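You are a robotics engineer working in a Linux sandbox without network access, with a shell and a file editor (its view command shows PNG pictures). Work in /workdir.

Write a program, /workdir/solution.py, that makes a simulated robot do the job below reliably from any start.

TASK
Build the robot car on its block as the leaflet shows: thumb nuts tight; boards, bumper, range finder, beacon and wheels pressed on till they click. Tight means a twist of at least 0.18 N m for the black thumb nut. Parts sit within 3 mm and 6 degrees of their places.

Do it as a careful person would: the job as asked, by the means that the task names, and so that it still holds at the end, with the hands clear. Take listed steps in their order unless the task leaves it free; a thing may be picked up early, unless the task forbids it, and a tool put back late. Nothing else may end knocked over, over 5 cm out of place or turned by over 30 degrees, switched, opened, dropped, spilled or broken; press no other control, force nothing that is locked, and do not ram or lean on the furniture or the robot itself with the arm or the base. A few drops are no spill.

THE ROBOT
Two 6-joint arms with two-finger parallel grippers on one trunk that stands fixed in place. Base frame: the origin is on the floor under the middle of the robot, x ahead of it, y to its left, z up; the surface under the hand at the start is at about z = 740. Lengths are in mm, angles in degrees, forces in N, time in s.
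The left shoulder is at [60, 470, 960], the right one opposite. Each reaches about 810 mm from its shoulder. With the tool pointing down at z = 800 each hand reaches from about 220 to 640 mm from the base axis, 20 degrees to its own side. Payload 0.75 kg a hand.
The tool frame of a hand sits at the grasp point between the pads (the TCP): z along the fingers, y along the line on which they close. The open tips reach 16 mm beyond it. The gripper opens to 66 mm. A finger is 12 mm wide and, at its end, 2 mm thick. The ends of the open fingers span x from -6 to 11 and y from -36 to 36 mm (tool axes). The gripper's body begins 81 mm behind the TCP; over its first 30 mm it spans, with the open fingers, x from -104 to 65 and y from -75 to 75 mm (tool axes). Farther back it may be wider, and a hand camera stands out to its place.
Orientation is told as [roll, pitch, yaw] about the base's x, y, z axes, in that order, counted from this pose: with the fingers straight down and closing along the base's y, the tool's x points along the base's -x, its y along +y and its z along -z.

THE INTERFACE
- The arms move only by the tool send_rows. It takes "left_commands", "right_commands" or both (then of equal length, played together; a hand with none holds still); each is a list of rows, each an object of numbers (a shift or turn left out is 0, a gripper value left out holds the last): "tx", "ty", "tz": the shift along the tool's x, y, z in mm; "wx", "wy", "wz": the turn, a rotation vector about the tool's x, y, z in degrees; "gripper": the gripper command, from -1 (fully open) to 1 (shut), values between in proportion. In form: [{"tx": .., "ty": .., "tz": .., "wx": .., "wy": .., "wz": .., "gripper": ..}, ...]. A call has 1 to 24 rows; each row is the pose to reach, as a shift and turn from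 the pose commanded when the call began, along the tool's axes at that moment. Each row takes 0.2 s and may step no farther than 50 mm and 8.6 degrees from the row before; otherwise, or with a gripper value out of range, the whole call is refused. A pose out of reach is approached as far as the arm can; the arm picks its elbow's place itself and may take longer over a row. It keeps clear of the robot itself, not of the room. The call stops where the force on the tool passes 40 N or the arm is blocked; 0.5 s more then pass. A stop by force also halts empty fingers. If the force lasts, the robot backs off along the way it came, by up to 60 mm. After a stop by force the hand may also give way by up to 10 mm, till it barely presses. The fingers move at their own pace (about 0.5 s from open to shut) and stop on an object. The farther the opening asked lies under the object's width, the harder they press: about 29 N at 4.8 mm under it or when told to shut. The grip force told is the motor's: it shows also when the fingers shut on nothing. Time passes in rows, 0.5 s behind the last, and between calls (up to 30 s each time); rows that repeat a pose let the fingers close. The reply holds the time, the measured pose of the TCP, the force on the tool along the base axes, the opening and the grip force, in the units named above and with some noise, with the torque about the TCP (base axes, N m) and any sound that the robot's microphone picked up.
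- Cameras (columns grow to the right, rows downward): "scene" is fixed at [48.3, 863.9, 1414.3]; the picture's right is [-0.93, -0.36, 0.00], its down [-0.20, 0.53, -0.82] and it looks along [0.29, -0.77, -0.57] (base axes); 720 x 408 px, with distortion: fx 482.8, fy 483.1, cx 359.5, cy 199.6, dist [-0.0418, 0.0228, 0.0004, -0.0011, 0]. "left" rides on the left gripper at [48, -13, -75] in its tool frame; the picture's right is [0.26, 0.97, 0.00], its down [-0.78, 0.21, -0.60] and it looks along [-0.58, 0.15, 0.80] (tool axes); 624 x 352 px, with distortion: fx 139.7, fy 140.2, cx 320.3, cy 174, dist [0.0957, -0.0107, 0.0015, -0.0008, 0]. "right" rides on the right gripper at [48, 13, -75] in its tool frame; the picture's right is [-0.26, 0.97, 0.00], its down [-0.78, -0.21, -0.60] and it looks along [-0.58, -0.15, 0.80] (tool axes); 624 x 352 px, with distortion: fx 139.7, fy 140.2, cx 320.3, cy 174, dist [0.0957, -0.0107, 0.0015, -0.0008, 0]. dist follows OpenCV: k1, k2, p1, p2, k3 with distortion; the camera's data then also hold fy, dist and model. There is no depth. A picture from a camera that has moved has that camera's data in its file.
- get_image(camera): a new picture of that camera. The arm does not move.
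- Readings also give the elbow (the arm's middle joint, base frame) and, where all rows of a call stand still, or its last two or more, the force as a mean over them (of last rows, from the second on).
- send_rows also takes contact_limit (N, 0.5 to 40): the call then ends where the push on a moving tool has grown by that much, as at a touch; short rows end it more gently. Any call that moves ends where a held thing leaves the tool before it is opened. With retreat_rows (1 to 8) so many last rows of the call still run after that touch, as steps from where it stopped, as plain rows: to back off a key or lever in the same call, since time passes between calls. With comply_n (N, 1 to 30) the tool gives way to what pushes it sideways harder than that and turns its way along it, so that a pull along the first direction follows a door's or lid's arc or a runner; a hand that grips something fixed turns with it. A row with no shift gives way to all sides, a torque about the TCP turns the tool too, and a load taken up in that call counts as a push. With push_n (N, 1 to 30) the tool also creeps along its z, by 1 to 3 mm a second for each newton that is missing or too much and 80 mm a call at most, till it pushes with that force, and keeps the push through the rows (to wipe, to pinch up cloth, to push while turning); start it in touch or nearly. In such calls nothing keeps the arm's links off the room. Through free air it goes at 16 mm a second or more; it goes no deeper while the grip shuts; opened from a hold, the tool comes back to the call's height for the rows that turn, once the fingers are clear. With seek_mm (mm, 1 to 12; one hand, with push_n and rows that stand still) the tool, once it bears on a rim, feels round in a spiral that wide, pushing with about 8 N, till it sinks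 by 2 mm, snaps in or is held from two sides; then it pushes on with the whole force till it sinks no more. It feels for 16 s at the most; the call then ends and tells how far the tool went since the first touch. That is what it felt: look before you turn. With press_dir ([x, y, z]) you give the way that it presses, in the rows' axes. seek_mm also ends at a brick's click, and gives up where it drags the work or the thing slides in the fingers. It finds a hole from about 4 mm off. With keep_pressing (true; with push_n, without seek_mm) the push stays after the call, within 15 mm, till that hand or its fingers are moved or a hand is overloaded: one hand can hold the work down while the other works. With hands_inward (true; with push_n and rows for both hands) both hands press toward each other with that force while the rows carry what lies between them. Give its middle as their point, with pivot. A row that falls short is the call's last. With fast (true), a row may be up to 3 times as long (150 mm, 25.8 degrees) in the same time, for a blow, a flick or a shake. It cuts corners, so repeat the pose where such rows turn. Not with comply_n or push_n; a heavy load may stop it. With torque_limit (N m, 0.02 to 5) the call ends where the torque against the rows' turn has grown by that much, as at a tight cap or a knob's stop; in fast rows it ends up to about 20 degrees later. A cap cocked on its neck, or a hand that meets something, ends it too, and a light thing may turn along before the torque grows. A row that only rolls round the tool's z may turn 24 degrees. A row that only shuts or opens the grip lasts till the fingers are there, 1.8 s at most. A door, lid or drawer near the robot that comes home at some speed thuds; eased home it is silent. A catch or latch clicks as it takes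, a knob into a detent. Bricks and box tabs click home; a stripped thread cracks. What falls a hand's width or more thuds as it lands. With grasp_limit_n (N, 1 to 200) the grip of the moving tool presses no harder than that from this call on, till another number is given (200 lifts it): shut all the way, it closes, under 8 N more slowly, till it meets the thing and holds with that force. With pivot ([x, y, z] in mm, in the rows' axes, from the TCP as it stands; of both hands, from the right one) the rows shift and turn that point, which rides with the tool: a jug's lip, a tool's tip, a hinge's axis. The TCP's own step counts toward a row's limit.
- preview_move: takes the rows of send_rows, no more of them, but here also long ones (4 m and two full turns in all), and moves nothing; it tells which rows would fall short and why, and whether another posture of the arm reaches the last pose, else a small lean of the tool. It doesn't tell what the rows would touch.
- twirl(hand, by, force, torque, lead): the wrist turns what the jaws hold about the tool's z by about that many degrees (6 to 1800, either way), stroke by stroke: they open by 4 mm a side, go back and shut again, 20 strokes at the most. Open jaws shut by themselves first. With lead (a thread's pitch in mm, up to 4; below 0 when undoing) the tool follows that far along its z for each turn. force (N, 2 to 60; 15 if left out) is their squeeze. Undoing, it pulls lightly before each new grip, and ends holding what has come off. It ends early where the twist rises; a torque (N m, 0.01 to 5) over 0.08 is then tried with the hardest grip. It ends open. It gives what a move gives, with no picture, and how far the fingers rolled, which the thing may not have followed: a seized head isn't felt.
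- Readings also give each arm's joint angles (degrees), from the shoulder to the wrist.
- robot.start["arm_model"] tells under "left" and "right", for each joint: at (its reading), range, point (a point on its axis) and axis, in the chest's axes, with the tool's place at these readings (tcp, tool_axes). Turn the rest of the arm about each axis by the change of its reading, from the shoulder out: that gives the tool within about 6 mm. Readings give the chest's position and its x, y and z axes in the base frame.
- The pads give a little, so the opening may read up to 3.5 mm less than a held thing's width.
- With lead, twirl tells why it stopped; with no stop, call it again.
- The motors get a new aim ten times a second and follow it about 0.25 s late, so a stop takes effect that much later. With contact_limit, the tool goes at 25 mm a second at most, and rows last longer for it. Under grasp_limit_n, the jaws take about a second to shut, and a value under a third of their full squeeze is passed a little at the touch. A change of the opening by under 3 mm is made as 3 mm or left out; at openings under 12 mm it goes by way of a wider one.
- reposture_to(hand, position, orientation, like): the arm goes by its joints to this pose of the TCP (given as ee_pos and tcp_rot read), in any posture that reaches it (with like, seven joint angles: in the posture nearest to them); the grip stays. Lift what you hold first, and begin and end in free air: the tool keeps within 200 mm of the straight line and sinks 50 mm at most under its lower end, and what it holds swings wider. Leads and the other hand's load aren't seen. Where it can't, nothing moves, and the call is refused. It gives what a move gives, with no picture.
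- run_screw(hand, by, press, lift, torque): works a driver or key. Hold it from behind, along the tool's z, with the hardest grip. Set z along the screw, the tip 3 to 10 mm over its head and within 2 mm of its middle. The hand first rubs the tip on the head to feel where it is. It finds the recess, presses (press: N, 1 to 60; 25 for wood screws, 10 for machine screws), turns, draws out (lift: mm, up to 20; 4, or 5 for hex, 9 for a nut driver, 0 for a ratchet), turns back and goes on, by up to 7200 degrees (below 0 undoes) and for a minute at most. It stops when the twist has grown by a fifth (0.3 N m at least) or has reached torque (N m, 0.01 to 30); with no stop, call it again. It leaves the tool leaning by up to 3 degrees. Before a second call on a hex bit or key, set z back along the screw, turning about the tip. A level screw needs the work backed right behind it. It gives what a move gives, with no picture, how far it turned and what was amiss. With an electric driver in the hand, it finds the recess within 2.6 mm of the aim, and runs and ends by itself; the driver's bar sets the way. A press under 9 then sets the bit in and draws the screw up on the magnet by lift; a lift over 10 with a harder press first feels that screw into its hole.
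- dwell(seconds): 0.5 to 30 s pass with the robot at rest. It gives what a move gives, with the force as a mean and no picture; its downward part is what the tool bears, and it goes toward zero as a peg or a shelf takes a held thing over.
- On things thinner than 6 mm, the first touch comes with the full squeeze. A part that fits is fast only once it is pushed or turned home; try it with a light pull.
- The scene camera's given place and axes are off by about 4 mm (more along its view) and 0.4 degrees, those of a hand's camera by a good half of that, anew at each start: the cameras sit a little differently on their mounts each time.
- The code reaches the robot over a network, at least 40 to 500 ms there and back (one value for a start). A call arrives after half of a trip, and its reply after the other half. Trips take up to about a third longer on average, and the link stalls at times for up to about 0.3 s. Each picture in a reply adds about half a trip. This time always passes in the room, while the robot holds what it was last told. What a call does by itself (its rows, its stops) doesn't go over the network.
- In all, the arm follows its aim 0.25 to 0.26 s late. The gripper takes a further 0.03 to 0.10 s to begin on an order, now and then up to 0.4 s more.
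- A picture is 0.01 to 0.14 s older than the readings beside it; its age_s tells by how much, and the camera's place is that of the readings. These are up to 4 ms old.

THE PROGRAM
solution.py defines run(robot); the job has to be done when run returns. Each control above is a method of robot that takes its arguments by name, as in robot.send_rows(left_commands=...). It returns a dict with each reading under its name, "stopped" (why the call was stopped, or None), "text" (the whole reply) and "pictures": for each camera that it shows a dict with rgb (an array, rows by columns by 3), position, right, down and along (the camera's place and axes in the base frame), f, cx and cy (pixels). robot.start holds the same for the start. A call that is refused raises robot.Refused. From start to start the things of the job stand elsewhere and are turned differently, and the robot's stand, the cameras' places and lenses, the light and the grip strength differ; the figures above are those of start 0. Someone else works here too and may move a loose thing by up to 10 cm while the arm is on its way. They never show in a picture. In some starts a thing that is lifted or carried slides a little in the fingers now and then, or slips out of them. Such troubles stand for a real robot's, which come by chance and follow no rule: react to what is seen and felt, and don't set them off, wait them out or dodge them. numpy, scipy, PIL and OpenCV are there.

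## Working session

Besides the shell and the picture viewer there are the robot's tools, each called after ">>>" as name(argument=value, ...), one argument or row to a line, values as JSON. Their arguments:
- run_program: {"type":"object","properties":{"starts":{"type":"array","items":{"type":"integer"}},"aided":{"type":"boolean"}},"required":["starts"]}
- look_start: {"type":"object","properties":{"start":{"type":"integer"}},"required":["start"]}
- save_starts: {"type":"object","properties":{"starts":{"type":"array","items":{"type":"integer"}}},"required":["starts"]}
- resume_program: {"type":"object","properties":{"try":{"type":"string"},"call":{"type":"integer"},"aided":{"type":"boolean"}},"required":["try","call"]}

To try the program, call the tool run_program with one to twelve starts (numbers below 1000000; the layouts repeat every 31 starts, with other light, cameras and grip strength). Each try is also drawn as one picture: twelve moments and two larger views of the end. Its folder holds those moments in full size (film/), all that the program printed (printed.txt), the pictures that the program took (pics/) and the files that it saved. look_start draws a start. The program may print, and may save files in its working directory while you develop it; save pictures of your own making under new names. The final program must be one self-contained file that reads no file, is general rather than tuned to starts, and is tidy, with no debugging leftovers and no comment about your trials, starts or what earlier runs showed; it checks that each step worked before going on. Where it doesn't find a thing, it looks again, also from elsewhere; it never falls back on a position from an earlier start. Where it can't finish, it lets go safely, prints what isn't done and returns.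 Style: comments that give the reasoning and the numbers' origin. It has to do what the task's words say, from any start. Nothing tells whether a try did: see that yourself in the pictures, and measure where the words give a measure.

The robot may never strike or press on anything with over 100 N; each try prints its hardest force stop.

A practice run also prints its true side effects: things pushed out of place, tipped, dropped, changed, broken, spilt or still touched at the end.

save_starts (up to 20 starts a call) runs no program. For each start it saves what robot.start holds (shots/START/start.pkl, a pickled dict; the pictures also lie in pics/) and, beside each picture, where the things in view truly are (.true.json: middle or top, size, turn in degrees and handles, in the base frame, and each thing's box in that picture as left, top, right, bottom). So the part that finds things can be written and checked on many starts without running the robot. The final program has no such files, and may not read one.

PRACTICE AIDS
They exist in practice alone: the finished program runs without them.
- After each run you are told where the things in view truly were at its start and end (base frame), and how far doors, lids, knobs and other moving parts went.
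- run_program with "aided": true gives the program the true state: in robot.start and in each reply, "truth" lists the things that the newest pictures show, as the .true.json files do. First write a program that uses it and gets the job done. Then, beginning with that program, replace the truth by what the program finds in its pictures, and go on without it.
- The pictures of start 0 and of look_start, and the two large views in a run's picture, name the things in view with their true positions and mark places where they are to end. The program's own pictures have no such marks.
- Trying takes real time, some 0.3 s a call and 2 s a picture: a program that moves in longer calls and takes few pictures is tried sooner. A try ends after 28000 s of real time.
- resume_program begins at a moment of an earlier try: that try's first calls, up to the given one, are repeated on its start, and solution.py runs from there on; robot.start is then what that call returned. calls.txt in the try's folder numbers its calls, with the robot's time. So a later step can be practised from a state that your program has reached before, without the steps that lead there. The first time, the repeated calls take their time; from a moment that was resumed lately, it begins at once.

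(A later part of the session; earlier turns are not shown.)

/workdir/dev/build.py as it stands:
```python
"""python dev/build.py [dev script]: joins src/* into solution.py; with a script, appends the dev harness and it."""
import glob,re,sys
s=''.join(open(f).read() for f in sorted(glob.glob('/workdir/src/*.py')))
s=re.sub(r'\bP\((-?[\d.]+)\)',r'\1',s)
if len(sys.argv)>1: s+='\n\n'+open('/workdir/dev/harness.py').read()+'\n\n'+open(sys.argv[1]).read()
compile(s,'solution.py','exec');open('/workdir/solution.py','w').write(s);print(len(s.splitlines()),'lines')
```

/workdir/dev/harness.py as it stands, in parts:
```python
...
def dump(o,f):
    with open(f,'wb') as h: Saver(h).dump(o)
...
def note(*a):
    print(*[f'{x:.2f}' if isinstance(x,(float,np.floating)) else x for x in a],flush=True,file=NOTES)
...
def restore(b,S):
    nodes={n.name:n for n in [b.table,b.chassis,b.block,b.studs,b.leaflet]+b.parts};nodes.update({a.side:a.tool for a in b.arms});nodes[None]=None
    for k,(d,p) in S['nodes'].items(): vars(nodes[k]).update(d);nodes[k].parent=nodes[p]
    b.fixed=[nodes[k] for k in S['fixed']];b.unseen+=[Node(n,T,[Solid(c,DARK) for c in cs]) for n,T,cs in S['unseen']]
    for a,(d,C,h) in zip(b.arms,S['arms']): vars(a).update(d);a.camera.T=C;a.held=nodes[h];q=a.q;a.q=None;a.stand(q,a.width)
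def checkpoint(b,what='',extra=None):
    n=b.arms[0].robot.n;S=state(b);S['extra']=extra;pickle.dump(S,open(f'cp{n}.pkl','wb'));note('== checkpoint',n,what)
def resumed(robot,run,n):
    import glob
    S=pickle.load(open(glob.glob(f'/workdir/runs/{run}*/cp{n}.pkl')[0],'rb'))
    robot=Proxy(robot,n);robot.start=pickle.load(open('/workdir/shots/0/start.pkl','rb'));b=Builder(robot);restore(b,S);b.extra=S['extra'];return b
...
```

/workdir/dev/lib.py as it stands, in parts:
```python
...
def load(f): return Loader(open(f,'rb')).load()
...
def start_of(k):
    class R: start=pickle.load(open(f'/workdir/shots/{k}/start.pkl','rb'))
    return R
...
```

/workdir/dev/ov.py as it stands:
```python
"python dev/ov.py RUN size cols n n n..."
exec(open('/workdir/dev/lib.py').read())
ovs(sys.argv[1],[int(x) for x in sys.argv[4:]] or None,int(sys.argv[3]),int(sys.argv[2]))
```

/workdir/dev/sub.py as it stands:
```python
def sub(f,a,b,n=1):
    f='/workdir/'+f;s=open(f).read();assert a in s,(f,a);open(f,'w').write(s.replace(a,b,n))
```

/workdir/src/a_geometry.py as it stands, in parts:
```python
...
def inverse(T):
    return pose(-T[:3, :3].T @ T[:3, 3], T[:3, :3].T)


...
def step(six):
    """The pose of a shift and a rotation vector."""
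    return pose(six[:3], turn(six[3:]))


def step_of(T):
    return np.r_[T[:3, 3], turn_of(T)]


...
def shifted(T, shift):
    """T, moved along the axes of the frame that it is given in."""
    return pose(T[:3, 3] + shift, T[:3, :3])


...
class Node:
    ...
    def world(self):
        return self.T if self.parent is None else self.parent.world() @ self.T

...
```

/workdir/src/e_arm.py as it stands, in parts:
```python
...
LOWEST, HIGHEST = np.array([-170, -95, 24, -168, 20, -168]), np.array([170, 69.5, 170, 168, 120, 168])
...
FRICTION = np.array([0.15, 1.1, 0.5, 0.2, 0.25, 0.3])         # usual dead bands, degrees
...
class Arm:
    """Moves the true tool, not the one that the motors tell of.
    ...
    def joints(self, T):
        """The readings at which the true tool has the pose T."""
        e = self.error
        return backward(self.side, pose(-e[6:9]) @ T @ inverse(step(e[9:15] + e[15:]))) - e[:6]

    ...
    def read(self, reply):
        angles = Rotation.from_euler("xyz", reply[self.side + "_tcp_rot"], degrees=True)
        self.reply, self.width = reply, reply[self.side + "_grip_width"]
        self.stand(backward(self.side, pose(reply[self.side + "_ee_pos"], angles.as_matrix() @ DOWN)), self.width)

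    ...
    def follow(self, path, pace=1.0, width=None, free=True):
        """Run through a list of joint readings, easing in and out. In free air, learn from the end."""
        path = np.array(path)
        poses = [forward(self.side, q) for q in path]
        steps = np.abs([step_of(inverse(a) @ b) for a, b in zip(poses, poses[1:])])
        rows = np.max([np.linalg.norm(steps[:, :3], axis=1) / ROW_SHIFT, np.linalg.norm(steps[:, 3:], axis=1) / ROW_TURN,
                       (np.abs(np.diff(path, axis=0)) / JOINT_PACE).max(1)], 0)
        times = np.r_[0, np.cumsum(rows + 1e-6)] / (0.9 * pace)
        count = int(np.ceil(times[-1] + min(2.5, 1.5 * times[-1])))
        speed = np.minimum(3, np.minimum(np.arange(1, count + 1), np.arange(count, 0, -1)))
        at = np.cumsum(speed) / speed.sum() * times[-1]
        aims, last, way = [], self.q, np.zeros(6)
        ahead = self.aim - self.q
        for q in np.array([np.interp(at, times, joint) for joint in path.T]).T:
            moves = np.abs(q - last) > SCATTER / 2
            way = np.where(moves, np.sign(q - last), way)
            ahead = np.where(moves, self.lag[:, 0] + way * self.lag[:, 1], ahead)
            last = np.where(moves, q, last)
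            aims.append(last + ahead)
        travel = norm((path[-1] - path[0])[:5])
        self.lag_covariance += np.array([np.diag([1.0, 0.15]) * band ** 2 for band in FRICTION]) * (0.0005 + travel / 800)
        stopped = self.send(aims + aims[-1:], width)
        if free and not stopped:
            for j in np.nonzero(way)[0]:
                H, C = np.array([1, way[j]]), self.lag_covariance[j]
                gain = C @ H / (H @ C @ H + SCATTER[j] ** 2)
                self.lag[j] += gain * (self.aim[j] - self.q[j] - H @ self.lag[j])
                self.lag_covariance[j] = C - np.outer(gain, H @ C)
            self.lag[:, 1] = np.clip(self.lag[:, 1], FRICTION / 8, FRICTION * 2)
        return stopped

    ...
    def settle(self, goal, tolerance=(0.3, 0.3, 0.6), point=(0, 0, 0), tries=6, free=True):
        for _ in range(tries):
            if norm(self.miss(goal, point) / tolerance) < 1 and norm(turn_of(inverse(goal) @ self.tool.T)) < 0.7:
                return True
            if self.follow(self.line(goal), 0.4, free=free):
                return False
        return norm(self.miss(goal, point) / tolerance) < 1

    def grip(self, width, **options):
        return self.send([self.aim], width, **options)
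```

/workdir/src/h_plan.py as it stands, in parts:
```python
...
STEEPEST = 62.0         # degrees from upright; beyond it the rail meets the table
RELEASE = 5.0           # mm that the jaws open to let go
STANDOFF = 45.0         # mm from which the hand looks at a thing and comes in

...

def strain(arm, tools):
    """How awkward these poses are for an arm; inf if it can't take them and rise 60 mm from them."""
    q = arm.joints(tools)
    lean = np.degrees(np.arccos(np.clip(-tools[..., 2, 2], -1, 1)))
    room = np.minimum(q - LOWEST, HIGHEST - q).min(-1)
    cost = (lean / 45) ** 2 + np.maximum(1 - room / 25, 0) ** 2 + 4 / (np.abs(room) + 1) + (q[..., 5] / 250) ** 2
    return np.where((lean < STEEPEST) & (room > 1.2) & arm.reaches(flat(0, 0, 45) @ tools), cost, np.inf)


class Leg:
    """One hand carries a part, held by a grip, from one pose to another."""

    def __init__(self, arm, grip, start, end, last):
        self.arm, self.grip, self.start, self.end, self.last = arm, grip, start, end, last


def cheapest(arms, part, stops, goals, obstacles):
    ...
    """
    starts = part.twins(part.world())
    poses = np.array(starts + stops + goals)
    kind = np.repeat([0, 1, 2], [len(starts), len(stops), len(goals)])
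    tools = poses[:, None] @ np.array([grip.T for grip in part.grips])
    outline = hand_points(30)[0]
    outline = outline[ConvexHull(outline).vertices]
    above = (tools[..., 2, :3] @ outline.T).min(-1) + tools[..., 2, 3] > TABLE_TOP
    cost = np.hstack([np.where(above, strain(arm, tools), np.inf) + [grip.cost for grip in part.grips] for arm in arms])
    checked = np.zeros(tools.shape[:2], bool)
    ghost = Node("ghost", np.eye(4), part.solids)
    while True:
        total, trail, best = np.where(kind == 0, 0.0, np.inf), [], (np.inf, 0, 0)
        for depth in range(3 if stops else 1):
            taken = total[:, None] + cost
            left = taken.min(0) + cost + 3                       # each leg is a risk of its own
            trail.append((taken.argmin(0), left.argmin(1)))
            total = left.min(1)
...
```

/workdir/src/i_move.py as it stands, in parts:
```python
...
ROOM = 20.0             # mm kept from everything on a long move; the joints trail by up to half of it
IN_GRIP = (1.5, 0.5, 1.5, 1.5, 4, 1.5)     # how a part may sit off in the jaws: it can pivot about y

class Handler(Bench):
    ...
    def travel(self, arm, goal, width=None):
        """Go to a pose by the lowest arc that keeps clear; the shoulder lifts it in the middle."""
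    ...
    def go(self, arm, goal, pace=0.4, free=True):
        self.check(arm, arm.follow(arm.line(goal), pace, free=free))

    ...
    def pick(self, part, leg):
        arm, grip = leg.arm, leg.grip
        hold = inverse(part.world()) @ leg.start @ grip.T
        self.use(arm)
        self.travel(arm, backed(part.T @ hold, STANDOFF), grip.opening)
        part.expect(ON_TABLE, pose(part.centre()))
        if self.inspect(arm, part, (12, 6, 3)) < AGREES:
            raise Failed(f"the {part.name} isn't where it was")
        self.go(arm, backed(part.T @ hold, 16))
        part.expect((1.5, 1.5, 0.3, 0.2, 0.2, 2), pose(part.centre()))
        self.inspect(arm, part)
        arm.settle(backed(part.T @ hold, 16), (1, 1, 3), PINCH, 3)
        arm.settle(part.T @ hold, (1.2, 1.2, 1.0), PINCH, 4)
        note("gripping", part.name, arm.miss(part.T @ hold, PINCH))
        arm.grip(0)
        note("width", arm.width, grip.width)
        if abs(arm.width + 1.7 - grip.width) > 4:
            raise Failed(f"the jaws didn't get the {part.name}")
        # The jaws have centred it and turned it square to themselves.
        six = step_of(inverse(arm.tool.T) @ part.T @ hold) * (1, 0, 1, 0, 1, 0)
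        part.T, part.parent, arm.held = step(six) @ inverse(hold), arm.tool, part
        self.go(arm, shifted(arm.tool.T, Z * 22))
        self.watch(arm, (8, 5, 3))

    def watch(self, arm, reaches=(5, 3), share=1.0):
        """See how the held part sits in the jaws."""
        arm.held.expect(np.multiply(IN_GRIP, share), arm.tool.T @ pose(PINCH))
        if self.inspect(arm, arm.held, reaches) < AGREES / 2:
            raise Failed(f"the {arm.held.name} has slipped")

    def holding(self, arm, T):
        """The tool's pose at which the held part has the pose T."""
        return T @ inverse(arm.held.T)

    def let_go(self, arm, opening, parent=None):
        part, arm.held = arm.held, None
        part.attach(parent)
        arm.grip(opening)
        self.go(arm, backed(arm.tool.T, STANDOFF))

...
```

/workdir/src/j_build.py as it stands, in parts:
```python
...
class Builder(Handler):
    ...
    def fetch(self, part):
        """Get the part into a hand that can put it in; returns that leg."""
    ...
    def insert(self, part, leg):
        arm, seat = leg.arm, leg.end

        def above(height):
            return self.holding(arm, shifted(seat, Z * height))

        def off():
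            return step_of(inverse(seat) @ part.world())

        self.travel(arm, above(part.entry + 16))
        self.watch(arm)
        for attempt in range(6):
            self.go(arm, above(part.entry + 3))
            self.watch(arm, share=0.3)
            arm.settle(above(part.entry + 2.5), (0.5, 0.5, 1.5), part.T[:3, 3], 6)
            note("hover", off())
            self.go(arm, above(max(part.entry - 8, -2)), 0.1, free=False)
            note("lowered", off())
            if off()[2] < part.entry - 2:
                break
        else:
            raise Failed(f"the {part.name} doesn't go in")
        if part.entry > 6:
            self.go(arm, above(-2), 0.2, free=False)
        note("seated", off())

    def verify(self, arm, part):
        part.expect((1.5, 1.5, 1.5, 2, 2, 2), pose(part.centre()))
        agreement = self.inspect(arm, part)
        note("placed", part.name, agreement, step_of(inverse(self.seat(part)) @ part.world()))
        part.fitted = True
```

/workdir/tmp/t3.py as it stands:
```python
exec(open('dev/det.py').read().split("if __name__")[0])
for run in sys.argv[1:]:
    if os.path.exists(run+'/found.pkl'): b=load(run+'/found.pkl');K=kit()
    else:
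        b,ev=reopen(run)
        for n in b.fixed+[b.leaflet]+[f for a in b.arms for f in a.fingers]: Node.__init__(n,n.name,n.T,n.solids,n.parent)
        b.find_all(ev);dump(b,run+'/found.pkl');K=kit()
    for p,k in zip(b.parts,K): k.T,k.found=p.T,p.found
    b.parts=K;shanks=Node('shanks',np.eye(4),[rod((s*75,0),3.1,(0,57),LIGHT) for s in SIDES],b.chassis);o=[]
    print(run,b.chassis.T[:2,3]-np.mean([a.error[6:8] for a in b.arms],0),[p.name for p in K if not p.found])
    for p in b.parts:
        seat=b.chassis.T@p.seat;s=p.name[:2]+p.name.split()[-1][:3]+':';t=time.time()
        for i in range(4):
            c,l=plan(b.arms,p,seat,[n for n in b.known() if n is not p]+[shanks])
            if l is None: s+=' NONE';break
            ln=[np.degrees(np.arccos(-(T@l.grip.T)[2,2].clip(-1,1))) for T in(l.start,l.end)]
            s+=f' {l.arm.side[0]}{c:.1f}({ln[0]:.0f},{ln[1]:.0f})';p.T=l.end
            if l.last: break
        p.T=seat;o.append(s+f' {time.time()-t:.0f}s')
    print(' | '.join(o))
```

View /workdir/tmp/a.png

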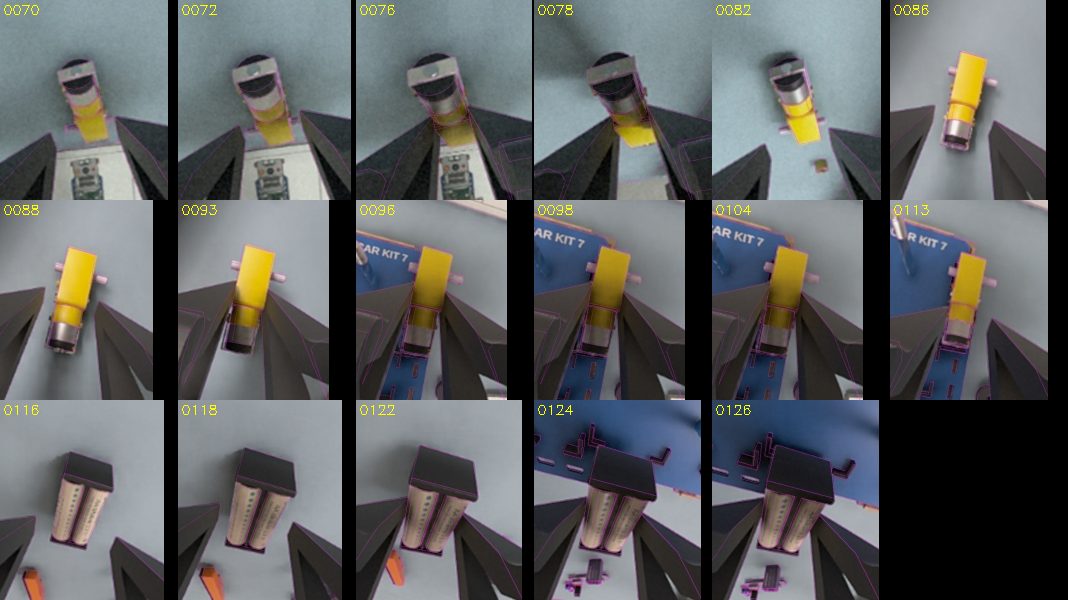

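```bash
cd /workdir && sed -n '/#### 123 /,$p' runs/016*/log.txt | grep -E "^####|left_joint|left_ee|left_cont|stop|reach|hear|sound" | cut -c1-220; python - <<'E'
exec(open('dev/lib.py').read())
class R: start=start_of(0).start
for n in (122,124,126):
    b=Builder(R);S=pickle.load(open(f'runs/016_start0/st{n}.pkl','rb'));restore(b,S);a=b.arms[1]
    print(a.q,a.aim,'\n',a.lag.T)
E
```

```text
#### 123 send_rows {'left_commands': 14} 
left_ee_pos: [475.9, 88.4, 833.5]
left_contact_force: [-1.3, 2.0, 2.5]
left_joint angles: [47.5, 70.5, 0.0, 15.9, -14.6, 104.9, 134.0]
#### 124 get_image {'camera': 'left'} 
#### 125 send_rows {'left_commands': 3} 
left_ee_pos: [477.0, 88.6, 819.7]
left_contact_force: [7.7, -9.9, 13.0]
left_joint angles: [47.7, 69.8, 0.0, 20.1, -15.2, 101.5, 135.2]
#### 126 get_image {'camera': 'left'} 
#### 127 send_rows {'left_commands': 7} 
left_ee_pos: [477.8, 88.3, 819.1]
left_contact_force: [-9.1, 11.5, 9.0]
left_joint angles: [47.9, 69.3, 0.0, 21.2, -16.1, 100.6, 136.2]
#### 128 send_rows {'left_commands': 8} 
left_ee_pos: [479.1, 89.6, 816.8]
left_contact_force: [11.8, -9.9, 14.3]
left_joint angles: [47.9, 68.3, 0.0, 23.8, -16.5, 98.7, 136.7]
#### 129 send_rows {'left_commands': 9} 
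left_ee_pos: [479.5, 89.8, 816.4]
left_contact_force: [5.8, -7.6, 28.0]
left_joint angles: [47.9, 67.7, 0.0, 25.0, -16.6, 97.9, 136.6]
left hand out of reach, approached as far as the arm can: row 1 (row 1: joint 2 at its end (1 is at the shoulder); short by 12.0 mm and 1.0 degrees)
#### 130 reposture_to {'hand': 'left', 'position': [479.49999999999983, 89.80000000000003, 816.4], 'orientation': [-5.099999999999994, -19.0, 90.29999999999998], 'like': [47.9, 67.7, 0.0, 25.0, -16.6, 97.9, 136.6]} 
left_ee_pos: [479.6, 89.8, 816.8]
left_contact_force: [11.7, -13.0, 10.7]
left_joint angles: [47.9, 67.9, 0.0, 24.6, -16.6, 98.2, 136.4]
#### 131 send_rows {'left_commands': 24} 
left_ee_pos: [482.4, 88.8, 816.6]
left_contact_force: [5.5, -6.8, 28.0]
left_joint angles: [47.8, 68.0, 0.0, 24.3, -16.7, 97.6, 136.8]
left hand out of reach, approached as far as the arm can: row 1 (row 1: joint 2 at its end (1 is at the shoulder); short by 11.0 mm and 1.0 degrees)
#### 132 reposture_to {'hand': 'left', 'position': [482.4000000000001, 88.79999999999995, 816.6], 'orientation': [-5.800000000000015, -18.599999999999987, 90.7], 'like': [47.8, 68.0, 0.0, 24.3, -16.7, 97.6, 136.8]} 
left_ee_pos: [482.6, 88.7, 817.0]
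left_contact_force: [6.9, -7.8, 10.2]
left_joint angles: [47.8, 68.0, 0.0, 24.3, -16.8, 97.6, 136.8]
[ -39.35   42.94   78.54   23.59   59.56 -103.92] [ -39.27   40.5    78.37   23.8    59.62 -104.08] 
 [[ 0.08 -1.36 -0.17  0.1  -0.07  0.02]
 [ 0.1   0.96  0.23  0.15  0.12  0.14]]
[ -47.44   72.86   11.23   14.72  107.31 -133.38] [ -47.64   72.19   11.14   15.02  107.19 -133.69] 
 [[ 0.02  0.42 -3.35  0.2   0.69  0.15]
 [ 0.12  1.27  0.87  0.12  0.32  0.11]]
[ -47.61   71.26   17.13   15.29  103.03 -134.79] [ -47.84   75.45    9.12   15.63  106.59 -134.  ] 
 [[ 0.    2.43 -7.18  0.2   1.94  0.38]
 [ 0.13  1.61  0.06  0.12  0.03  0.05]]
```

```bash
cd /workdir && python - <<'E'
exec(open('/workdir/dev/sub.py').read())
sub('src/i_move.py','''        arm, grip = leg.arm, leg.grip
        hold = inverse(part.world()) @ leg.start @ grip.T
''','''        arm, grip, hold, part.T = leg.arm, leg.grip, leg.grip.T, leg.start
''')
sub('src/e_arm.py','''        path = np.array(path)
''','''        path = np.array(path)
        if (path[-1] < LOWEST - 4).any() or (path[-1] > HIGHEST + (4, 0.7, 4, 4, 4, 4)).any():
            return "out of reach"
''')
sub('src/e_arm.py','''            aims.append(last + ahead)
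''','''            aims.append(np.minimum(last + ahead, HIGHEST + (6, 0.3, 6, 6, 5, 6)))
''')
sub('src/e_arm.py','''self.lag[j] += gain * (self.aim[j] - self.q[j] - H @ self.lag[j])''','''self.lag[j] += gain * np.clip(self.aim[j] - self.q[j] - H @ self.lag[j], -2 * FRICTION[j], 2 * FRICTION[j])''')
E
cat > tmp/x4.py <<'E'
def run(robot):
    b=resumed(robot,'016',113)
    for part in b.parts[2:4]:
        leg=b.fetch(part);b.insert(part,leg);b.let_go(leg.arm,leg.grip.width+RELEASE,b.chassis);b.verify(leg.arm,part);checkpoint(b,part.name)
    part=b.parts[4];leg=b.fetch(part);b.insert(part,leg);checkpoint(b,'bumper in',(leg.arm.side,leg.end,leg.grip.width))
E
python dev/build.py tmp/x4.py
```

```text
1690 lines
```

>>> resume_program(
  try="016_start0",
  call=113,
)

```text
start 0: the program crashed; ended at 372 s after 49 calls; force stops 0; side effects: kc clamp is still touched; picture: runs/017_start0/film.png
truly, at the start (base frame, mm): drive motor middle [639.0, 153.0, 751.0], turned 177.0 degrees; drive motor middle [642.0, -96.0, 751.0], turned 15.0 degrees; motor clamp middle [462.0, 391.0, 749.0], turned 33.0 degrees; cell pack middle [495.0, 210.0, 755.0], turned -124.0 degrees; short spacer middle [257.0, 252.0, 746.0], turned 70.0 degrees; long spacer middle [313.0, 29.0, 760.0], turned 120.0 degrees; car deck middle [513.0, -357.0, 771.0], turned -94.0 degrees; purple battery middle [457.0, 310.0, 763.0], turned -150.0 degrees; kit wheel middle [622.0, 246.0, 773.0], turned 86.0 degrees; kit wheel middle [579.0, -195.0, 773.0], turned 79.0 degrees; driver board middle [492.0, 471.0, 755.0], turned -84.0 degrees; bumper middle [604.0, 332.0, 750.0], turned 68.0 degrees; black thumb nut middle [251.0, -74.0, 747.0], turned -42.0 degrees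; black thumb nut middle [498.0, -39.0, 747.0], turned 72.0 degrees; kit breadboard middle [478.0, -126.0, 745.0], turned -87.0 degrees; controller board middle [468.0, -232.0, 750.0], turned -30.0 degrees
truly, at the end (base frame, mm): drive motor middle [570.0, 96.0, 795.0], turned 147.0 degrees; drive motor middle [570.0, 5.0, 795.0], turned 28.0 degrees; motor clamp middle [589.0, 52.0, 851.0], turned -91.0 degrees; cell pack middle [517.0, 50.0, 799.0], turned 90.0 degrees; short spacer middle [257.0, 252.0, 746.0], turned 70.0 degrees; long spacer middle [313.0, 29.0, 760.0], turned 120.0 degrees; car deck middle [513.0, -357.0, 771.0], turned -94.0 degrees; purple battery middle [457.0, 310.0, 763.0], turned -150.0 degrees; kit wheel middle [622.0, 246.0, 773.0], turned 86.0 degrees; kit wheel middle [579.0, -195.0, 773.0], turned 79.0 degrees; driver board middle [492.0, 471.0, 755.0], turned -84.0 degrees; bumper middle [604.0, 332.0, 750.0], turned 68.0 degrees; black thumb nut middle [251.0, -74.0, 747.0], turned -42.0 degrees; black thumb nut middle [498.0, -39.0, 747.0], turned 72.0 degrees; kit breadboard middle [478.0, -126.0, 745.0], turned -87.0 degrees; controller board middle [468.0, -232.0, 750.0], turned -30.0 degrees
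Traceback (most recent call last):
  File "solution.py", line 1689, in run
    leg=b.fetch(part);b.insert(part,leg);b.let_go(leg.arm,leg.grip.width+RELEASE,b.chassis);b.verify(leg.arm,part);checkpoint(b,part.name)
                      ~~~~~~~~^^^^^^^^^^
  File "solution.py", line 1611, in insert
    self.go(arm, above(-2), 0.2, free=False)
    ~~~~~~~^^^^^^^^^^^^^^^^^^^^^^^^^^^^^^^^^
  File "solution.py", line 1500, in go
    self.check(arm, arm.follow(arm.line(goal), pace, free=free))
    ~~~~~~~~~~^^^^^^^^^^^^^^^^^^^^^^^^^^^^^^^^^^^^^^^^^^^^^^^^^^
  File "solution.py", line 1497, in check
    raise Failed(f"the {arm.side} arm was stopped ({stopped})")
<run_path>.Failed: the left arm was stopped (out of reach)
```

```bash
cd /workdir && cat runs/017*/notes.txt | cut -c1-200; python dev/ov.py 017 200 6
```

```text
leg cell pack left 4.32 True lean [18, 18] [ 0.  0. 17.]
  #116 see 0.62/217 block 0.04 tool [0.4 -0.0 0.1 -0.0 0.0 0.0] part [0.1 0.1 0.0 0.1 -0.0 0.4]
  #118 see 0.55/276 block 0.00 tool [0.0 0.0 0.0 -0.0 0.0 -0.0] part [0.1 0.0 0.0 0.1 -0.0 -0.9]
gripping cell pack [ 0.43 -0.58  0.66]
width 30.40 29.60
  #126 see 0.50/307 block 0.00 tool [0.0 0.0 0.0 0.0 0.0 0.0] part [0.1 0.2 0.2 0.7 -0.9 -0.1]
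  #129 see 0.42/303 chass 0.41 tool [0.5 -0.2 -0.2 0.2 -0.0 0.2] part [0.2 -0.1 0.0 0.1 0.9 0.6]
  #131 see 0.37/303 chass 0.39 tool [0.1 0.1 -0.0 0.0 0.0 0.0] part [-0.1 -0.2 0.1 -0.1 -0.0 0.1]
hover [-0.24 -0.63 11.61 -0.21  0.15 -0.11]
lowered [ 0.63  0.15 -0.35  0.08 -0.05  0.13]
seated [ 0.58  0.32 -0.22  0.18 -0.15  0.1 ]
  #142 see 0.49/209 chass 0.41 tool [-0.4 0.2 0.4 -0.0 -0.0 -0.1] part [0.3 -0.3 0.3 -0.3 -0.3 0.3]
placed cell pack 0.49 [  -0.92    0.07    0.07   -0.76    0.21 -179.65]
== checkpoint 142 cell pack
leg motor clamp left 7.55 True lean [42, 42] [0. 0. 7.]
  #144 see 0.38/207 block 0.35 tool [0.2 0.3 0.1 -0.1 0.0 -0.1] part [0.8 1.2 0.1 0.0 -0.0 -1.8]
  #146 see 0.29/259 block 0.36 tool [-0.1 0.1 0.0 -0.0 -0.0 -0.0] part [-0.7 0.1 0.1 0.0 -0.0 -0.1]
gripping motor clamp [-0.16  0.04  0.46]
width 21.20 22.40
  #150 see 0.29/267 block 0.41 tool [-0.3 -0.2 0.3 0.1 0.0 0.1] part [0.0 -0.4 -2.3 1.7 -0.8 1.2]
  #153 see 0.28/265 chass 0.44 tool [0.1 0.5 0.0 -0.0 -0.0 -0.0] part [0.4 0.1 -0.4 0.0 1.2 0.8]
  #155 see 0.31/266 chass 0.44 tool [-0.1 0.2 -0.0 -0.0 -0.0 0.0] part [0.0 -0.0 -0.0 0.1 0.1 0.0]
hover [-0.06 -1.29 37.56 -0.39 -0.16  0.04]
lowered [-0.91 -0.22 37.56  0.05  0.21  0.11]
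```

View /workdir/tmp/a.png

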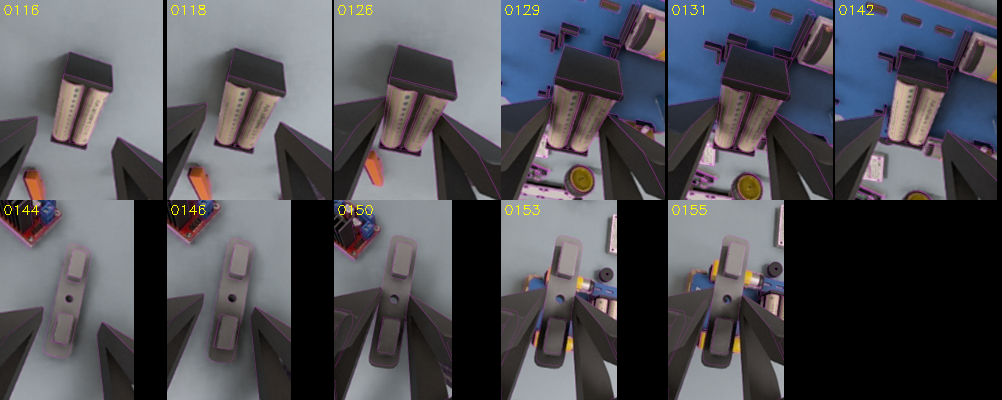

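```bash
cd /workdir && sed -n '/#### 151 /,$p' runs/017*/log.txt | grep -E "^####|left_joint|left_ee|left_cont|stop|reach|hear|sound" | cut -c1-220 | awk '/^####/{printf "\n"}{printf "%s ",$0}' | sed 's/left_//g'; python dev/ov.py 017 500 3 146 150 155
```

```text
#### 151 send_rows {'commands': 24}  ee_pos: [581.7, 257.2, 911.4] contact_force: [-12.6, 7.4, -0.4] joint angles: [29.8, 31.3, 0.0, 78.8, -28.5, 51.4, 33.9] 
#### 152 send_rows {'commands': 22}  ee_pos: [586.3, 55.7, 868.1] contact_force: [3.1, -0.9, 4.7] joint angles: [29.3, 64.1, 0.0, 28.3, 34.0, 68.7, 109.1] 
#### 153 get_image {'camera': 'left'}  
#### 154 send_rows {'commands': 6}  ee_pos: [585.8, 56.0, 853.1] contact_force: [-15.1, 7.5, 1.4] joint angles: [29.1, 67.8, 0.0, 23.7, 34.2, 71.1, 109.3] 
#### 155 get_image {'camera': 'left'}  
#### 156 send_rows {'commands': 2}  ee_pos: [586.8, 55.1, 854.4] contact_force: [1.2, -0.8, -2.3] joint angles: [29.1, 69.1, 0.0, 20.9, 34.1, 72.4, 110.9] 
#### 157 send_rows {'commands': 2}  ee_pos: [586.7, 55.5, 851.1] contact_force: [21.7, -12.4, -3.3] joint angles: [29.1, 69.0, 0.0, 21.5, 34.2, 72.0, 110.5] 
#### 158 send_rows {'commands': 2}  ee_pos: [589.1, 54.0, 869.8] contact_force: [-14.9, 8.1, 1.2] joint angles: [29.0, 68.9, 0.0, 18.5, 33.9, 73.6, 111.3] 
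#### 159 send_rows {'commands': 4}  ee_pos: [587.2, 56.1, 854.4] contact_force: [-5.9, 3.0, -3.5] joint angles: [29.0, 68.4, 0.0, 22.1, 34.2, 71.8, 110.0] 
#### 160 send_rows {'commands': 3}  ee_pos: [589.5, 55.1, 860.3] contact_force: [-21.8, 12.3, 3.6] joint angles: [29.0, 69.2, 0.0, 19.5, 33.9, 72.7, 110.4] 
#### 161 send_rows {'commands': 3}  ee_pos: [587.7, 56.5, 851.3] contact_force: [24.2, -11.7, -4.5] joint angles: [29.0, 68.8, 0.0, 21.9, 33.9, 71.8, 110.1] 
#### 162 send_rows {'commands': 6}  ee_pos: [588.3, 55.6, 851.2] contact_force: [14.7, -7.8, -1.6] joint angles: [29.0, 68.5, 0.0, 22.7, 34.3, 70.9, 109.4] 
```

View /workdir/tmp/a.png

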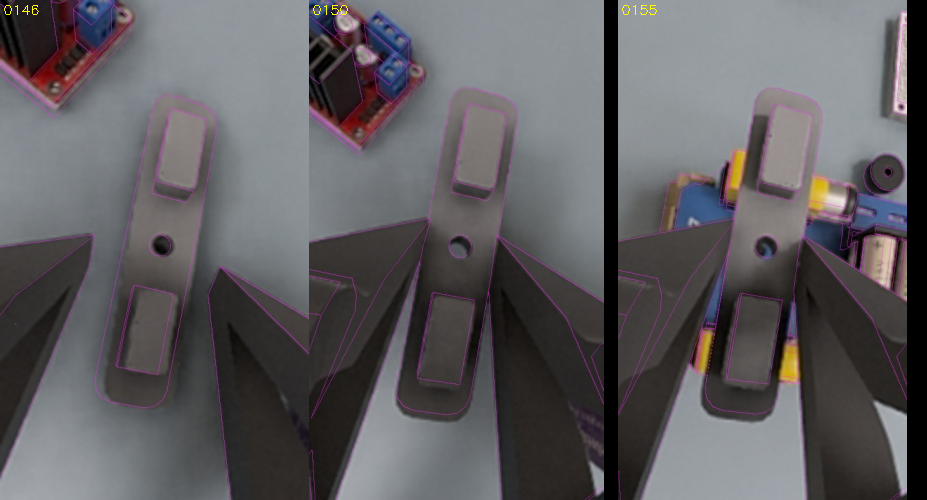

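```bash
cd /workdir && python - <<'E'
exec(open('/workdir/dev/sub.py').read())
s=open('src/h_plan.py').read();a=s.index('def strain');b=s.index('class Leg')
open('src/h_plan.py','w').write(s[:a]+'''def strain(arm, tools, rise):
    """How awkward it is for an arm to take these poses and to rise from them; inf if it can't.
    Near the stretched arm a millimetre takes degrees of the shoulder, which has the most friction."""
    raised = tools.copy()
    raised[..., 2, 3] += rise
    q = arm.joints(np.array([tools, raised]))
    lean = np.degrees(np.arccos(np.clip(-tools[..., 2, 2], -1, 1)))
    room = np.minimum(q - LOWEST, HIGHEST - q).min((0, -1))
    cost = ((lean / 45) ** 2 + (q[0, ..., 5] / 250) ** 2 + 5 / (np.abs(room) + 1)
            + 4 * np.exp((LOWEST[2] - q[..., 2].min(0)) / 12))
    return np.where((lean < STEEPEST) & (room > 1.2), cost, np.inf)


'''+s[b:])
sub('src/h_plan.py','''    cost = np.hstack([np.where(above, strain(arm, tools), np.inf) + [grip.cost for grip in part.grips] for arm in arms])
''','''    rise = np.where(kind == 2, part.entry + HOVER, LIFT)[:, None]
    cost = np.hstack([np.where(above, strain(arm, tools, rise), np.inf) + [grip.cost for grip in part.grips]
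                      for arm in arms])
''')
sub('src/h_plan.py','''STANDOFF = 45.0 ''','''LIFT, HOVER = 22.0, 14.0    # mm that a part is lifted off the table, and held over its entry
STANDOFF = 45.0 ''')
sub('src/i_move.py','Z * 22','Z * LIFT');sub('src/i_move.py','Z * 20','Z * LIFT');sub('src/j_build.py','part.entry + 16','part.entry + HOVER')
sub('src/i_move.py','''        part.T, part.parent, arm.held = step(six) @ inverse(hold), arm.tool, part
''','''        part.T, part.parent, arm.held = step(six) @ inverse(hold), arm.tool, part
''')
sub('src/i_move.py','IN_GRIP = (1.5, 0.5, 1.5, 1.5, 4, 1.5) ','IN_GRIP = (0.7, 0.4, 0.5, 0.5, 2, 0.7) ')
E
python tmp/t3.py runs/011_start0 runs/012_start{1,2,3,5} 2>&1 | grep -o -E "^runs\S*|\S+ NONE|(lemot|rimot|mocla|shspa|babat|renut):[^|]*" | sed 's/ [0-9]s//' | tr '\n' ' '
cat > tmp/x4.py <<'E'
def run(robot):
    b=resumed(robot,'017',142);part=b.parts[3];leg=b.fetch(part);arm=leg.arm;seat=leg.end
    above=lambda h,d=(0,0,0):b.holding(arm,shifted(seat,Z*h+d));off=lambda:step_of(inverse(seat)@part.world())
    b.travel(arm,above(part.entry+HOVER));b.watch(arm);b.go(arm,above(part.entry+5));b.watch(arm,share=.3)
    checkpoint(b,'hover',(arm.side,seat))
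    for d in ((0,0,0),(0,0,0),(1,0,0),(-1,0,0),(0,1,0),(0,-1,0),(2,0,0),(-2,0,0),(0,2,0),(0,-2,0)):
        b.go(arm,above(part.entry+5,d));arm.settle(above(part.entry+4,d),(.5,.5,1.5),part.T[:3,3],4);h=off()
        b.go(arm,above(part.entry-7,d),.1,False);note(d,h[:3],off(),arm.q[1:3])
E
python dev/build.py tmp/x4.py
```

```text
runs/011_start0 lemot: l7.4(30,30)  rimot: r15.2(36,36) r9.1(54,54)  mocla: l8.7(42,42)  shspa: l6.3(30,30)  renut: l5.4(36,36)  babat: l6.8(48,48)  riwhe: NONE runs/012_start1 lemot: l10.8(54,54)  rimot: r5.2(30,30)  mocla: l13.2(6,6) r9.4(48,48)  shspa: r6.2(30,30)  renut: r5.6(36,36)  babat: l10.6(6,6) r6.8(48,48)  lewhe: NONE runs/012_start2 lemot: l4.8(24,24)  rimot: r12.6(0,0) l8.2(48,48)  mocla: l8.7(42,42)  shspa: l7.6(36,36)  renut: l5.4(36,36)  babat: l6.8(48,48)  bebea: NONE riwhe: NONE runs/012_start3 lemot: l13.3(18,18) r8.5(48,48)  rimot: r5.0(24,24)  mocla: l13.5(6,6) r9.9(48,48)  shspa: r6.3(30,30)  renut: r5.5(36,36)  babat: l10.6(0,0) r7.1(48,48)  lewhe: NONE runs/012_start5 lemot: l8.5(30,30)  rimot: r16.2(36,36) r9.7(54,54)  mocla: l9.2(48,48)  shspa: l6.2(30,30)  renut: r7.8(48,48)  babat: l6.7(48,48)  riwhe: NONE 1700 lines
```

>>> resume_program(
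  try="017_start0",
  call=142,
)

```text
start 0: the program ran to its end; ended at 443 s after 63 calls; force stops 0; side effects: kc clamp is still touched; kc clamp does not stay where it was left; picture: runs/018_start0/film.png
truly, at the start (base frame, mm): drive motor middle [639.0, 153.0, 751.0], turned 177.0 degrees; drive motor middle [642.0, -96.0, 751.0], turned 15.0 degrees; motor clamp middle [462.0, 391.0, 749.0], turned 33.0 degrees; cell pack middle [495.0, 210.0, 755.0], turned -124.0 degrees; short spacer middle [257.0, 252.0, 746.0], turned 70.0 degrees; long spacer middle [313.0, 29.0, 760.0], turned 120.0 degrees; car deck middle [513.0, -357.0, 771.0], turned -94.0 degrees; purple battery middle [457.0, 310.0, 763.0], turned -150.0 degrees; kit wheel middle [622.0, 246.0, 773.0], turned 86.0 degrees; kit wheel middle [579.0, -195.0, 773.0], turned 79.0 degrees; driver board middle [492.0, 471.0, 755.0], turned -84.0 degrees; bumper middle [604.0, 332.0, 750.0], turned 68.0 degrees; black thumb nut middle [251.0, -74.0, 747.0], turned -42.0 degrees; black thumb nut middle [498.0, -39.0, 747.0], turned 72.0 degrees; kit breadboard middle [478.0, -126.0, 745.0], turned -87.0 degrees; controller board middle [468.0, -232.0, 750.0], turned -30.0 degrees
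truly, at the end (base frame, mm): drive motor middle [570.0, 95.0, 795.0], turned -92.0 degrees; drive motor middle [570.0, 4.0, 795.0], turned 89.0 degrees; motor clamp middle [588.0, 48.0, 850.0], turned -91.0 degrees; cell pack middle [517.0, 50.0, 799.0], turned 90.0 degrees; short spacer middle [257.0, 252.0, 746.0], turned 70.0 degrees; long spacer middle [313.0, 29.0, 760.0], turned 120.0 degrees; car deck middle [513.0, -357.0, 771.0], turned -94.0 degrees; purple battery middle [457.0, 310.0, 763.0], turned -150.0 degrees; kit wheel middle [622.0, 246.0, 773.0], turned 86.0 degrees; kit wheel middle [579.0, -195.0, 773.0], turned 79.0 degrees; driver board middle [492.0, 471.0, 755.0], turned -84.0 degrees; bumper middle [604.0, 332.0, 750.0], turned 68.0 degrees; black thumb nut middle [251.0, -74.0, 747.0], turned -42.0 degrees; black thumb nut middle [498.0, -39.0, 747.0], turned 72.0 degrees; kit breadboard middle [478.0, -126.0, 745.0], turned -87.0 degrees; controller board middle [468.0, -232.0, 750.0], turned -30.0 degrees
```

```bash
cd /workdir && cat runs/018*/notes.txt | cut -c1-200
```

```text
leg motor clamp left 8.57 True lean [42, 42] [  0. -12.   7.]
  #144 see 0.36/205 block 0.39 tool [-0.2 -0.2 0.1 0.1 -0.1 0.0] part [-0.5 0.8 0.1 0.0 -0.0 -2.5]
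  #146 see 0.32/255 block 0.51 tool [-0.1 0.0 0.1 0.0 0.0 -0.0] part [-0.1 0.2 0.1 0.0 -0.0 0.3]
gripping motor clamp [ 0.29 -0.18  0.04]
width 21.20 22.40
  #150 see 0.34/263 block 0.39 tool [0.0 -0.0 0.1 0.1 0.0 0.0] part [-0.2 -0.9 -0.4 0.4 -0.3 0.7]
  #153 see 0.34/254 chass 0.50 tool [0.0 0.4 0.1 -0.0 -0.0 0.0] part [0.1 -0.2 -0.0 0.1 0.1 0.2]
  #155 see 0.35/237 chass 0.48 tool [-0.0 0.1 0.0 -0.0 0.0 0.0] part [-0.0 0.0 0.0 -0.0 0.0 0.0]
== checkpoint 155 hover
(0, 0, 0) [ 0.89  0.03 41.53] [ 0.7  -0.49 33.76 -0.21 -0.2   0.03] [62.06 37.09]
(0, 0, 0) [-0.55  0.51 46.23] [ 1.17 -0.5  32.69 -0.   -0.21  0.06] [61.84 37.84]
(1, 0, 0) [-0.68 -0.07 42.94] [-2.43  0.89 39.25  0.7   0.13  0.46] [61.99 36.65]
(-1, 0, 0) [ 1.28 -0.38 45.78] [-1.1   0.19 39.38  0.43  0.52  0.54] [60.94 38.57]
(0, 1, 0) [-0.64 -0.45 47.22] [-1.97 -0.64 39.33  0.44  0.47  0.15] [61.55 37.37]
(0, -1, 0) [-0.23  1.32 43.84] [-0.54  1.5  38.97  0.31  0.24  0.03] [61.86 36.75]
(2, 0, 0) [-2.   -0.1  43.68] [-3.46  0.77 39.62  0.34  0.7   0.11] [62.2  35.98]
(-2, 0, 0) [ 1.67  0.07 44.04] [ 0.76  0.62 38.58  0.14  0.48  0.07] [60.99 38.47]
(0, 2, 0) [-0.9  -1.53 48.35] [-1.7  -1.35 40.31  0.35  0.56  0.02] [61.3  37.64]
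(0, -2, 0) [ 0.24  1.82 43.25] [-0.74  1.77 38.28  0.63  0.23 -0.16] [62.11 36.56]
```

```bash
cd /workdir && cat >> dev/harness.py <<'E'
_send=Arm.send
def send(a,aims,width=None,**kw):
    q0,a0=a.q.copy(),a.aim.copy();r=_send(a,aims,width,**kw)
    if 'runs' in os.getcwd():
        with open('moves.pkl','ab') as h: pickle.dump(dict(n=a.robot.n,side=a.side,q0=q0,a0=a0,aims=np.array(aims),q=a.q.copy(),lag=a.lag.copy(),F=a.reply[a.side+'_contact_force'],M=a.reply[a.side+'_wrist_torque'],t=a.reply['time'],held=a.held and a.held.name,stopped=r),h)
    return r
Arm.send=send
def moves(run):
    import glob
    o=[];h=open(glob.glob(f'/workdir/runs/{run}*')[0]+'/moves.pkl','rb')
    try:
        while 1: o.append(pickle.load(h))
    except EOFError: return o
E
cat > tmp/x4.py <<'E'
def run(robot):
    b=resumed(robot,'018',155);part=b.parts[3];arm=b.arms[1];seat=b.extra[1]
    above=lambda h,d=(0,0,0):b.holding(arm,shifted(seat,Z*h+d));off=lambda:step_of(inverse(seat)@part.world())
    rng=np.random.default_rng(0)
    for i in range(40):
        d=rng.normal(0,1.5,3);b.go(arm,above(part.entry+14,d))
E
python dev/build.py tmp/x4.py
```

```text
1711 lines
```

>>> resume_program(
  try="018_start0",
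  call=155,
)

```text
start 0: the program ran to its end; ended at 426 s after 40 calls; force stops 0; side effects: kc clamp is still touched; picture: runs/019_start0/film.png
truly, at the start (base frame, mm): drive motor middle [639.0, 153.0, 751.0], turned 177.0 degrees; drive motor middle [642.0, -96.0, 751.0], turned 15.0 degrees; motor clamp middle [462.0, 391.0, 749.0], turned 33.0 degrees; cell pack middle [495.0, 210.0, 755.0], turned -124.0 degrees; short spacer middle [257.0, 252.0, 746.0], turned 70.0 degrees; long spacer middle [313.0, 29.0, 760.0], turned 120.0 degrees; car deck middle [513.0, -357.0, 771.0], turned -94.0 degrees; purple battery middle [457.0, 310.0, 763.0], turned -150.0 degrees; kit wheel middle [622.0, 246.0, 773.0], turned 86.0 degrees; kit wheel middle [579.0, -195.0, 773.0], turned 79.0 degrees; driver board middle [492.0, 471.0, 755.0], turned -84.0 degrees; bumper middle [604.0, 332.0, 750.0], turned 68.0 degrees; black thumb nut middle [251.0, -74.0, 747.0], turned -42.0 degrees; black thumb nut middle [498.0, -39.0, 747.0], turned 72.0 degrees; kit breadboard middle [478.0, -126.0, 745.0], turned -87.0 degrees; controller board middle [468.0, -232.0, 750.0], turned -30.0 degrees
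truly, at the end (base frame, mm): drive motor middle [570.0, 96.0, 795.0], turned 147.0 degrees; drive motor middle [570.0, 5.0, 795.0], turned 28.0 degrees; motor clamp middle [589.0, 52.0, 868.0], turned -91.0 degrees; cell pack middle [517.0, 50.0, 799.0], turned 90.0 degrees; short spacer middle [257.0, 252.0, 746.0], turned 70.0 degrees; long spacer middle [313.0, 29.0, 760.0], turned 120.0 degrees; car deck middle [513.0, -357.0, 771.0], turned -94.0 degrees; purple battery middle [457.0, 310.0, 763.0], turned -150.0 degrees; kit wheel middle [622.0, 246.0, 773.0], turned 86.0 degrees; kit wheel middle [579.0, -195.0, 773.0], turned 79.0 degrees; driver board middle [492.0, 471.0, 755.0], turned -84.0 degrees; bumper middle [604.0, 332.0, 750.0], turned 68.0 degrees; black thumb nut middle [251.0, -74.0, 747.0], turned -42.0 degrees; black thumb nut middle [498.0, -39.0, 747.0], turned 72.0 degrees; kit breadboard middle [478.0, -126.0, 745.0], turned -87.0 degrees; controller board middle [468.0, -232.0, 750.0], turned -30.0 degrees
```

```bash
cd /workdir && python - <<'E'
exec(open('dev/lib.py').read())
for m in moves('019')[:30]:
    A=m['aims'][-1];print(len(m['aims']),' | '.join(f"da {A[j]-m['a0'][j]:5.2f} dq {m['q'][j]-m['q0'][j]:5.2f} e {A[j]-m['q'][j]:5.2f} lag {m['lag'][j,0]:5.2f} {m['lag'][j,1]:4.2f}" for j in (1,2)), (A-m['q'])[[0,3,4]])
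E
```

```text
2 da -0.15 dq -0.40 e -1.80 lag -1.23 0.45 | da -0.57 dq  1.87 e -0.43 lag  0.43 0.60 [-0.2  -0.13  0.28]
3 da  0.00 dq -0.19 e -1.62 lag -1.27 0.48 | da -1.48 dq -2.35 e  0.44 lag  0.15 0.41 [-0.13 -0.65 -0.59]
3 da  1.37 dq  0.05 e -0.30 lag -1.27 0.48 | da  0.48 dq  1.44 e -0.52 lag  0.36 0.25 [ 0.18 -0.34  0.25]
2 da -1.99 dq  0.10 e -2.39 lag -1.03 0.61 | da  1.65 dq  1.08 e  0.04 lag  0.12 0.09 [-0.09 -0.48 -0.13]
4 da -1.09 dq -0.74 e -2.74 lag -1.34 0.77 | da  1.53 dq  1.50 e  0.07 lag  0.09 0.07 [ 0.1  -0.36 -0.17]
3 da  2.29 dq  0.69 e -1.15 lag -1.62 0.86 | da -2.27 dq -2.66 e  0.46 lag  0.07 0.06 [ 0.12 -0.28 -0.67]
2 da -1.63 dq -0.34 e -2.44 lag -1.80 0.77 | da  0.00 dq  0.58 e -0.12 lag  0.21 0.06 [ 0.05 -0.44 -0.37]
4 da  2.71 dq  1.16 e -0.90 lag -1.75 0.75 | da -2.66 dq -2.70 e -0.08 lag  0.21 0.06 [-0.12 -0.4  -0.32]
2 da -1.95 dq -0.13 e -2.72 lag -1.70 0.76 | da  1.36 dq  1.14 e  0.14 lag  0.14 0.09 [ 0.15 -0.52 -0.35]
3 da -1.19 dq -1.06 e -2.84 lag -1.81 0.81 | da  1.71 dq  1.46 e  0.39 lag  0.11 0.08 [-0.19 -0.59 -0.33]
2 da -0.22 dq -0.31 e -2.76 lag -1.91 0.84 | da  0.38 dq  0.50 e  0.27 lag  0.17 0.10 [-0.16 -0.72 -0.41]
3 da  2.45 dq  0.00 e -0.31 lag -1.91 0.84 | da -1.86 dq -0.29 e -1.30 lag  0.17 0.10 [ 0.12 -0.27  0.22]
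2 da -0.13 dq  0.15 e -0.60 lag -1.56 1.01 | da  0.75 dq -0.27 e -0.28 lag -0.12 0.24 [-0.14 -0.26  0.12]
5 da  1.68 dq  1.43 e -0.35 lag -1.57 1.00 | da -3.56 dq -2.62 e -1.22 lag -0.10 0.23 [-0.16 -0.14  0.3 ]
2 da -2.63 dq -0.02 e -2.95 lag -1.46 1.03 | da  2.08 dq  0.24 e  0.62 lag -0.34 0.31 [ 0.11 -0.59 -0.45]
4 da -1.69 dq -1.66 e -2.98 lag -1.67 1.14 | da  2.48 dq  2.36 e  0.74 lag -0.16 0.40 [ 0.06 -0.49 -0.68]
4 da  3.69 dq  1.64 e -0.93 lag -1.76 1.16 | da -3.15 dq -2.33 e -0.08 lag -0.01 0.45 [ 0.06 -0.09 -0.43]
4 da -3.88 dq -2.21 e -2.60 lag -1.92 1.09 | da  3.77 dq  3.82 e -0.13 lag  0.10 0.40 [-0.16 -0.48 -0.01]
2 da  2.18 dq  0.39 e -0.81 lag -1.71 1.02 | da -0.57 dq -0.29 e -0.41 lag -0.10 0.33 [ 0.11 -0.25 -0.08]
4 da  1.71 dq  1.60 e -0.71 lag -1.76 0.99 | da -3.22 dq -2.98 e -0.65 lag -0.09 0.33 [-0.17 -0.08  0.06]
3 da -2.86 dq -1.19 e -2.38 lag -1.73 1.00 | da  1.71 dq  1.49 e -0.43 lag -0.16 0.35 [-0.16 -0.18  0.06]
2 da  0.00 dq -0.09 e -2.28 lag -1.57 0.92 | da  1.02 dq  0.22 e  0.37 lag -0.34 0.27 [ 0.09 -0.53 -0.62]
3 da  2.63 dq  0.62 e -0.28 lag -1.57 0.92 | da -2.53 dq -0.70 e -1.46 lag -0.23 0.31 [0.11 0.14 0.44]
4 da -3.60 dq -1.10 e -2.78 lag -1.38 0.98 | da  4.19 dq  2.47 e  0.26 lag -0.48 0.42 [-0.15 -0.27 -0.44]
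5 da  3.90 dq  1.83 e -0.71 lag -1.60 1.06 | da -5.18 dq -4.44 e -0.48 lag -0.38 0.45 [ 0.15 -0.21 -0.21]
4 da -3.56 dq -1.31 e -2.95 lag -1.69 1.03 | da  3.95 dq  2.99 e  0.49 lag -0.26 0.41 [-0.23 -0.42 -0.43]
2 da -0.11 dq -0.45 e -2.61 lag -1.82 1.08 | da  0.25 dq  0.91 e -0.17 lag -0.15 0.45 [ 0.04 -0.17  0.05]
3 da  2.64 dq  1.06 e -1.03 lag -1.71 1.04 | da -1.44 dq -1.74 e  0.13 lag -0.27 0.41 [-0.05 -0.34 -0.44]
3 da -2.97 dq -1.39 e -2.61 lag -1.87 0.96 | da  2.06 dq  2.22 e -0.04 lag -0.04 0.30 [ 0.13 -0.36 -0.1 ]
5 da  3.92 dq  2.07 e -0.76 lag -1.77 0.92 | da -4.82 dq -4.34 e -0.52 lag -0.12 0.27 [ 0.09 -0.15 -0.11]
```

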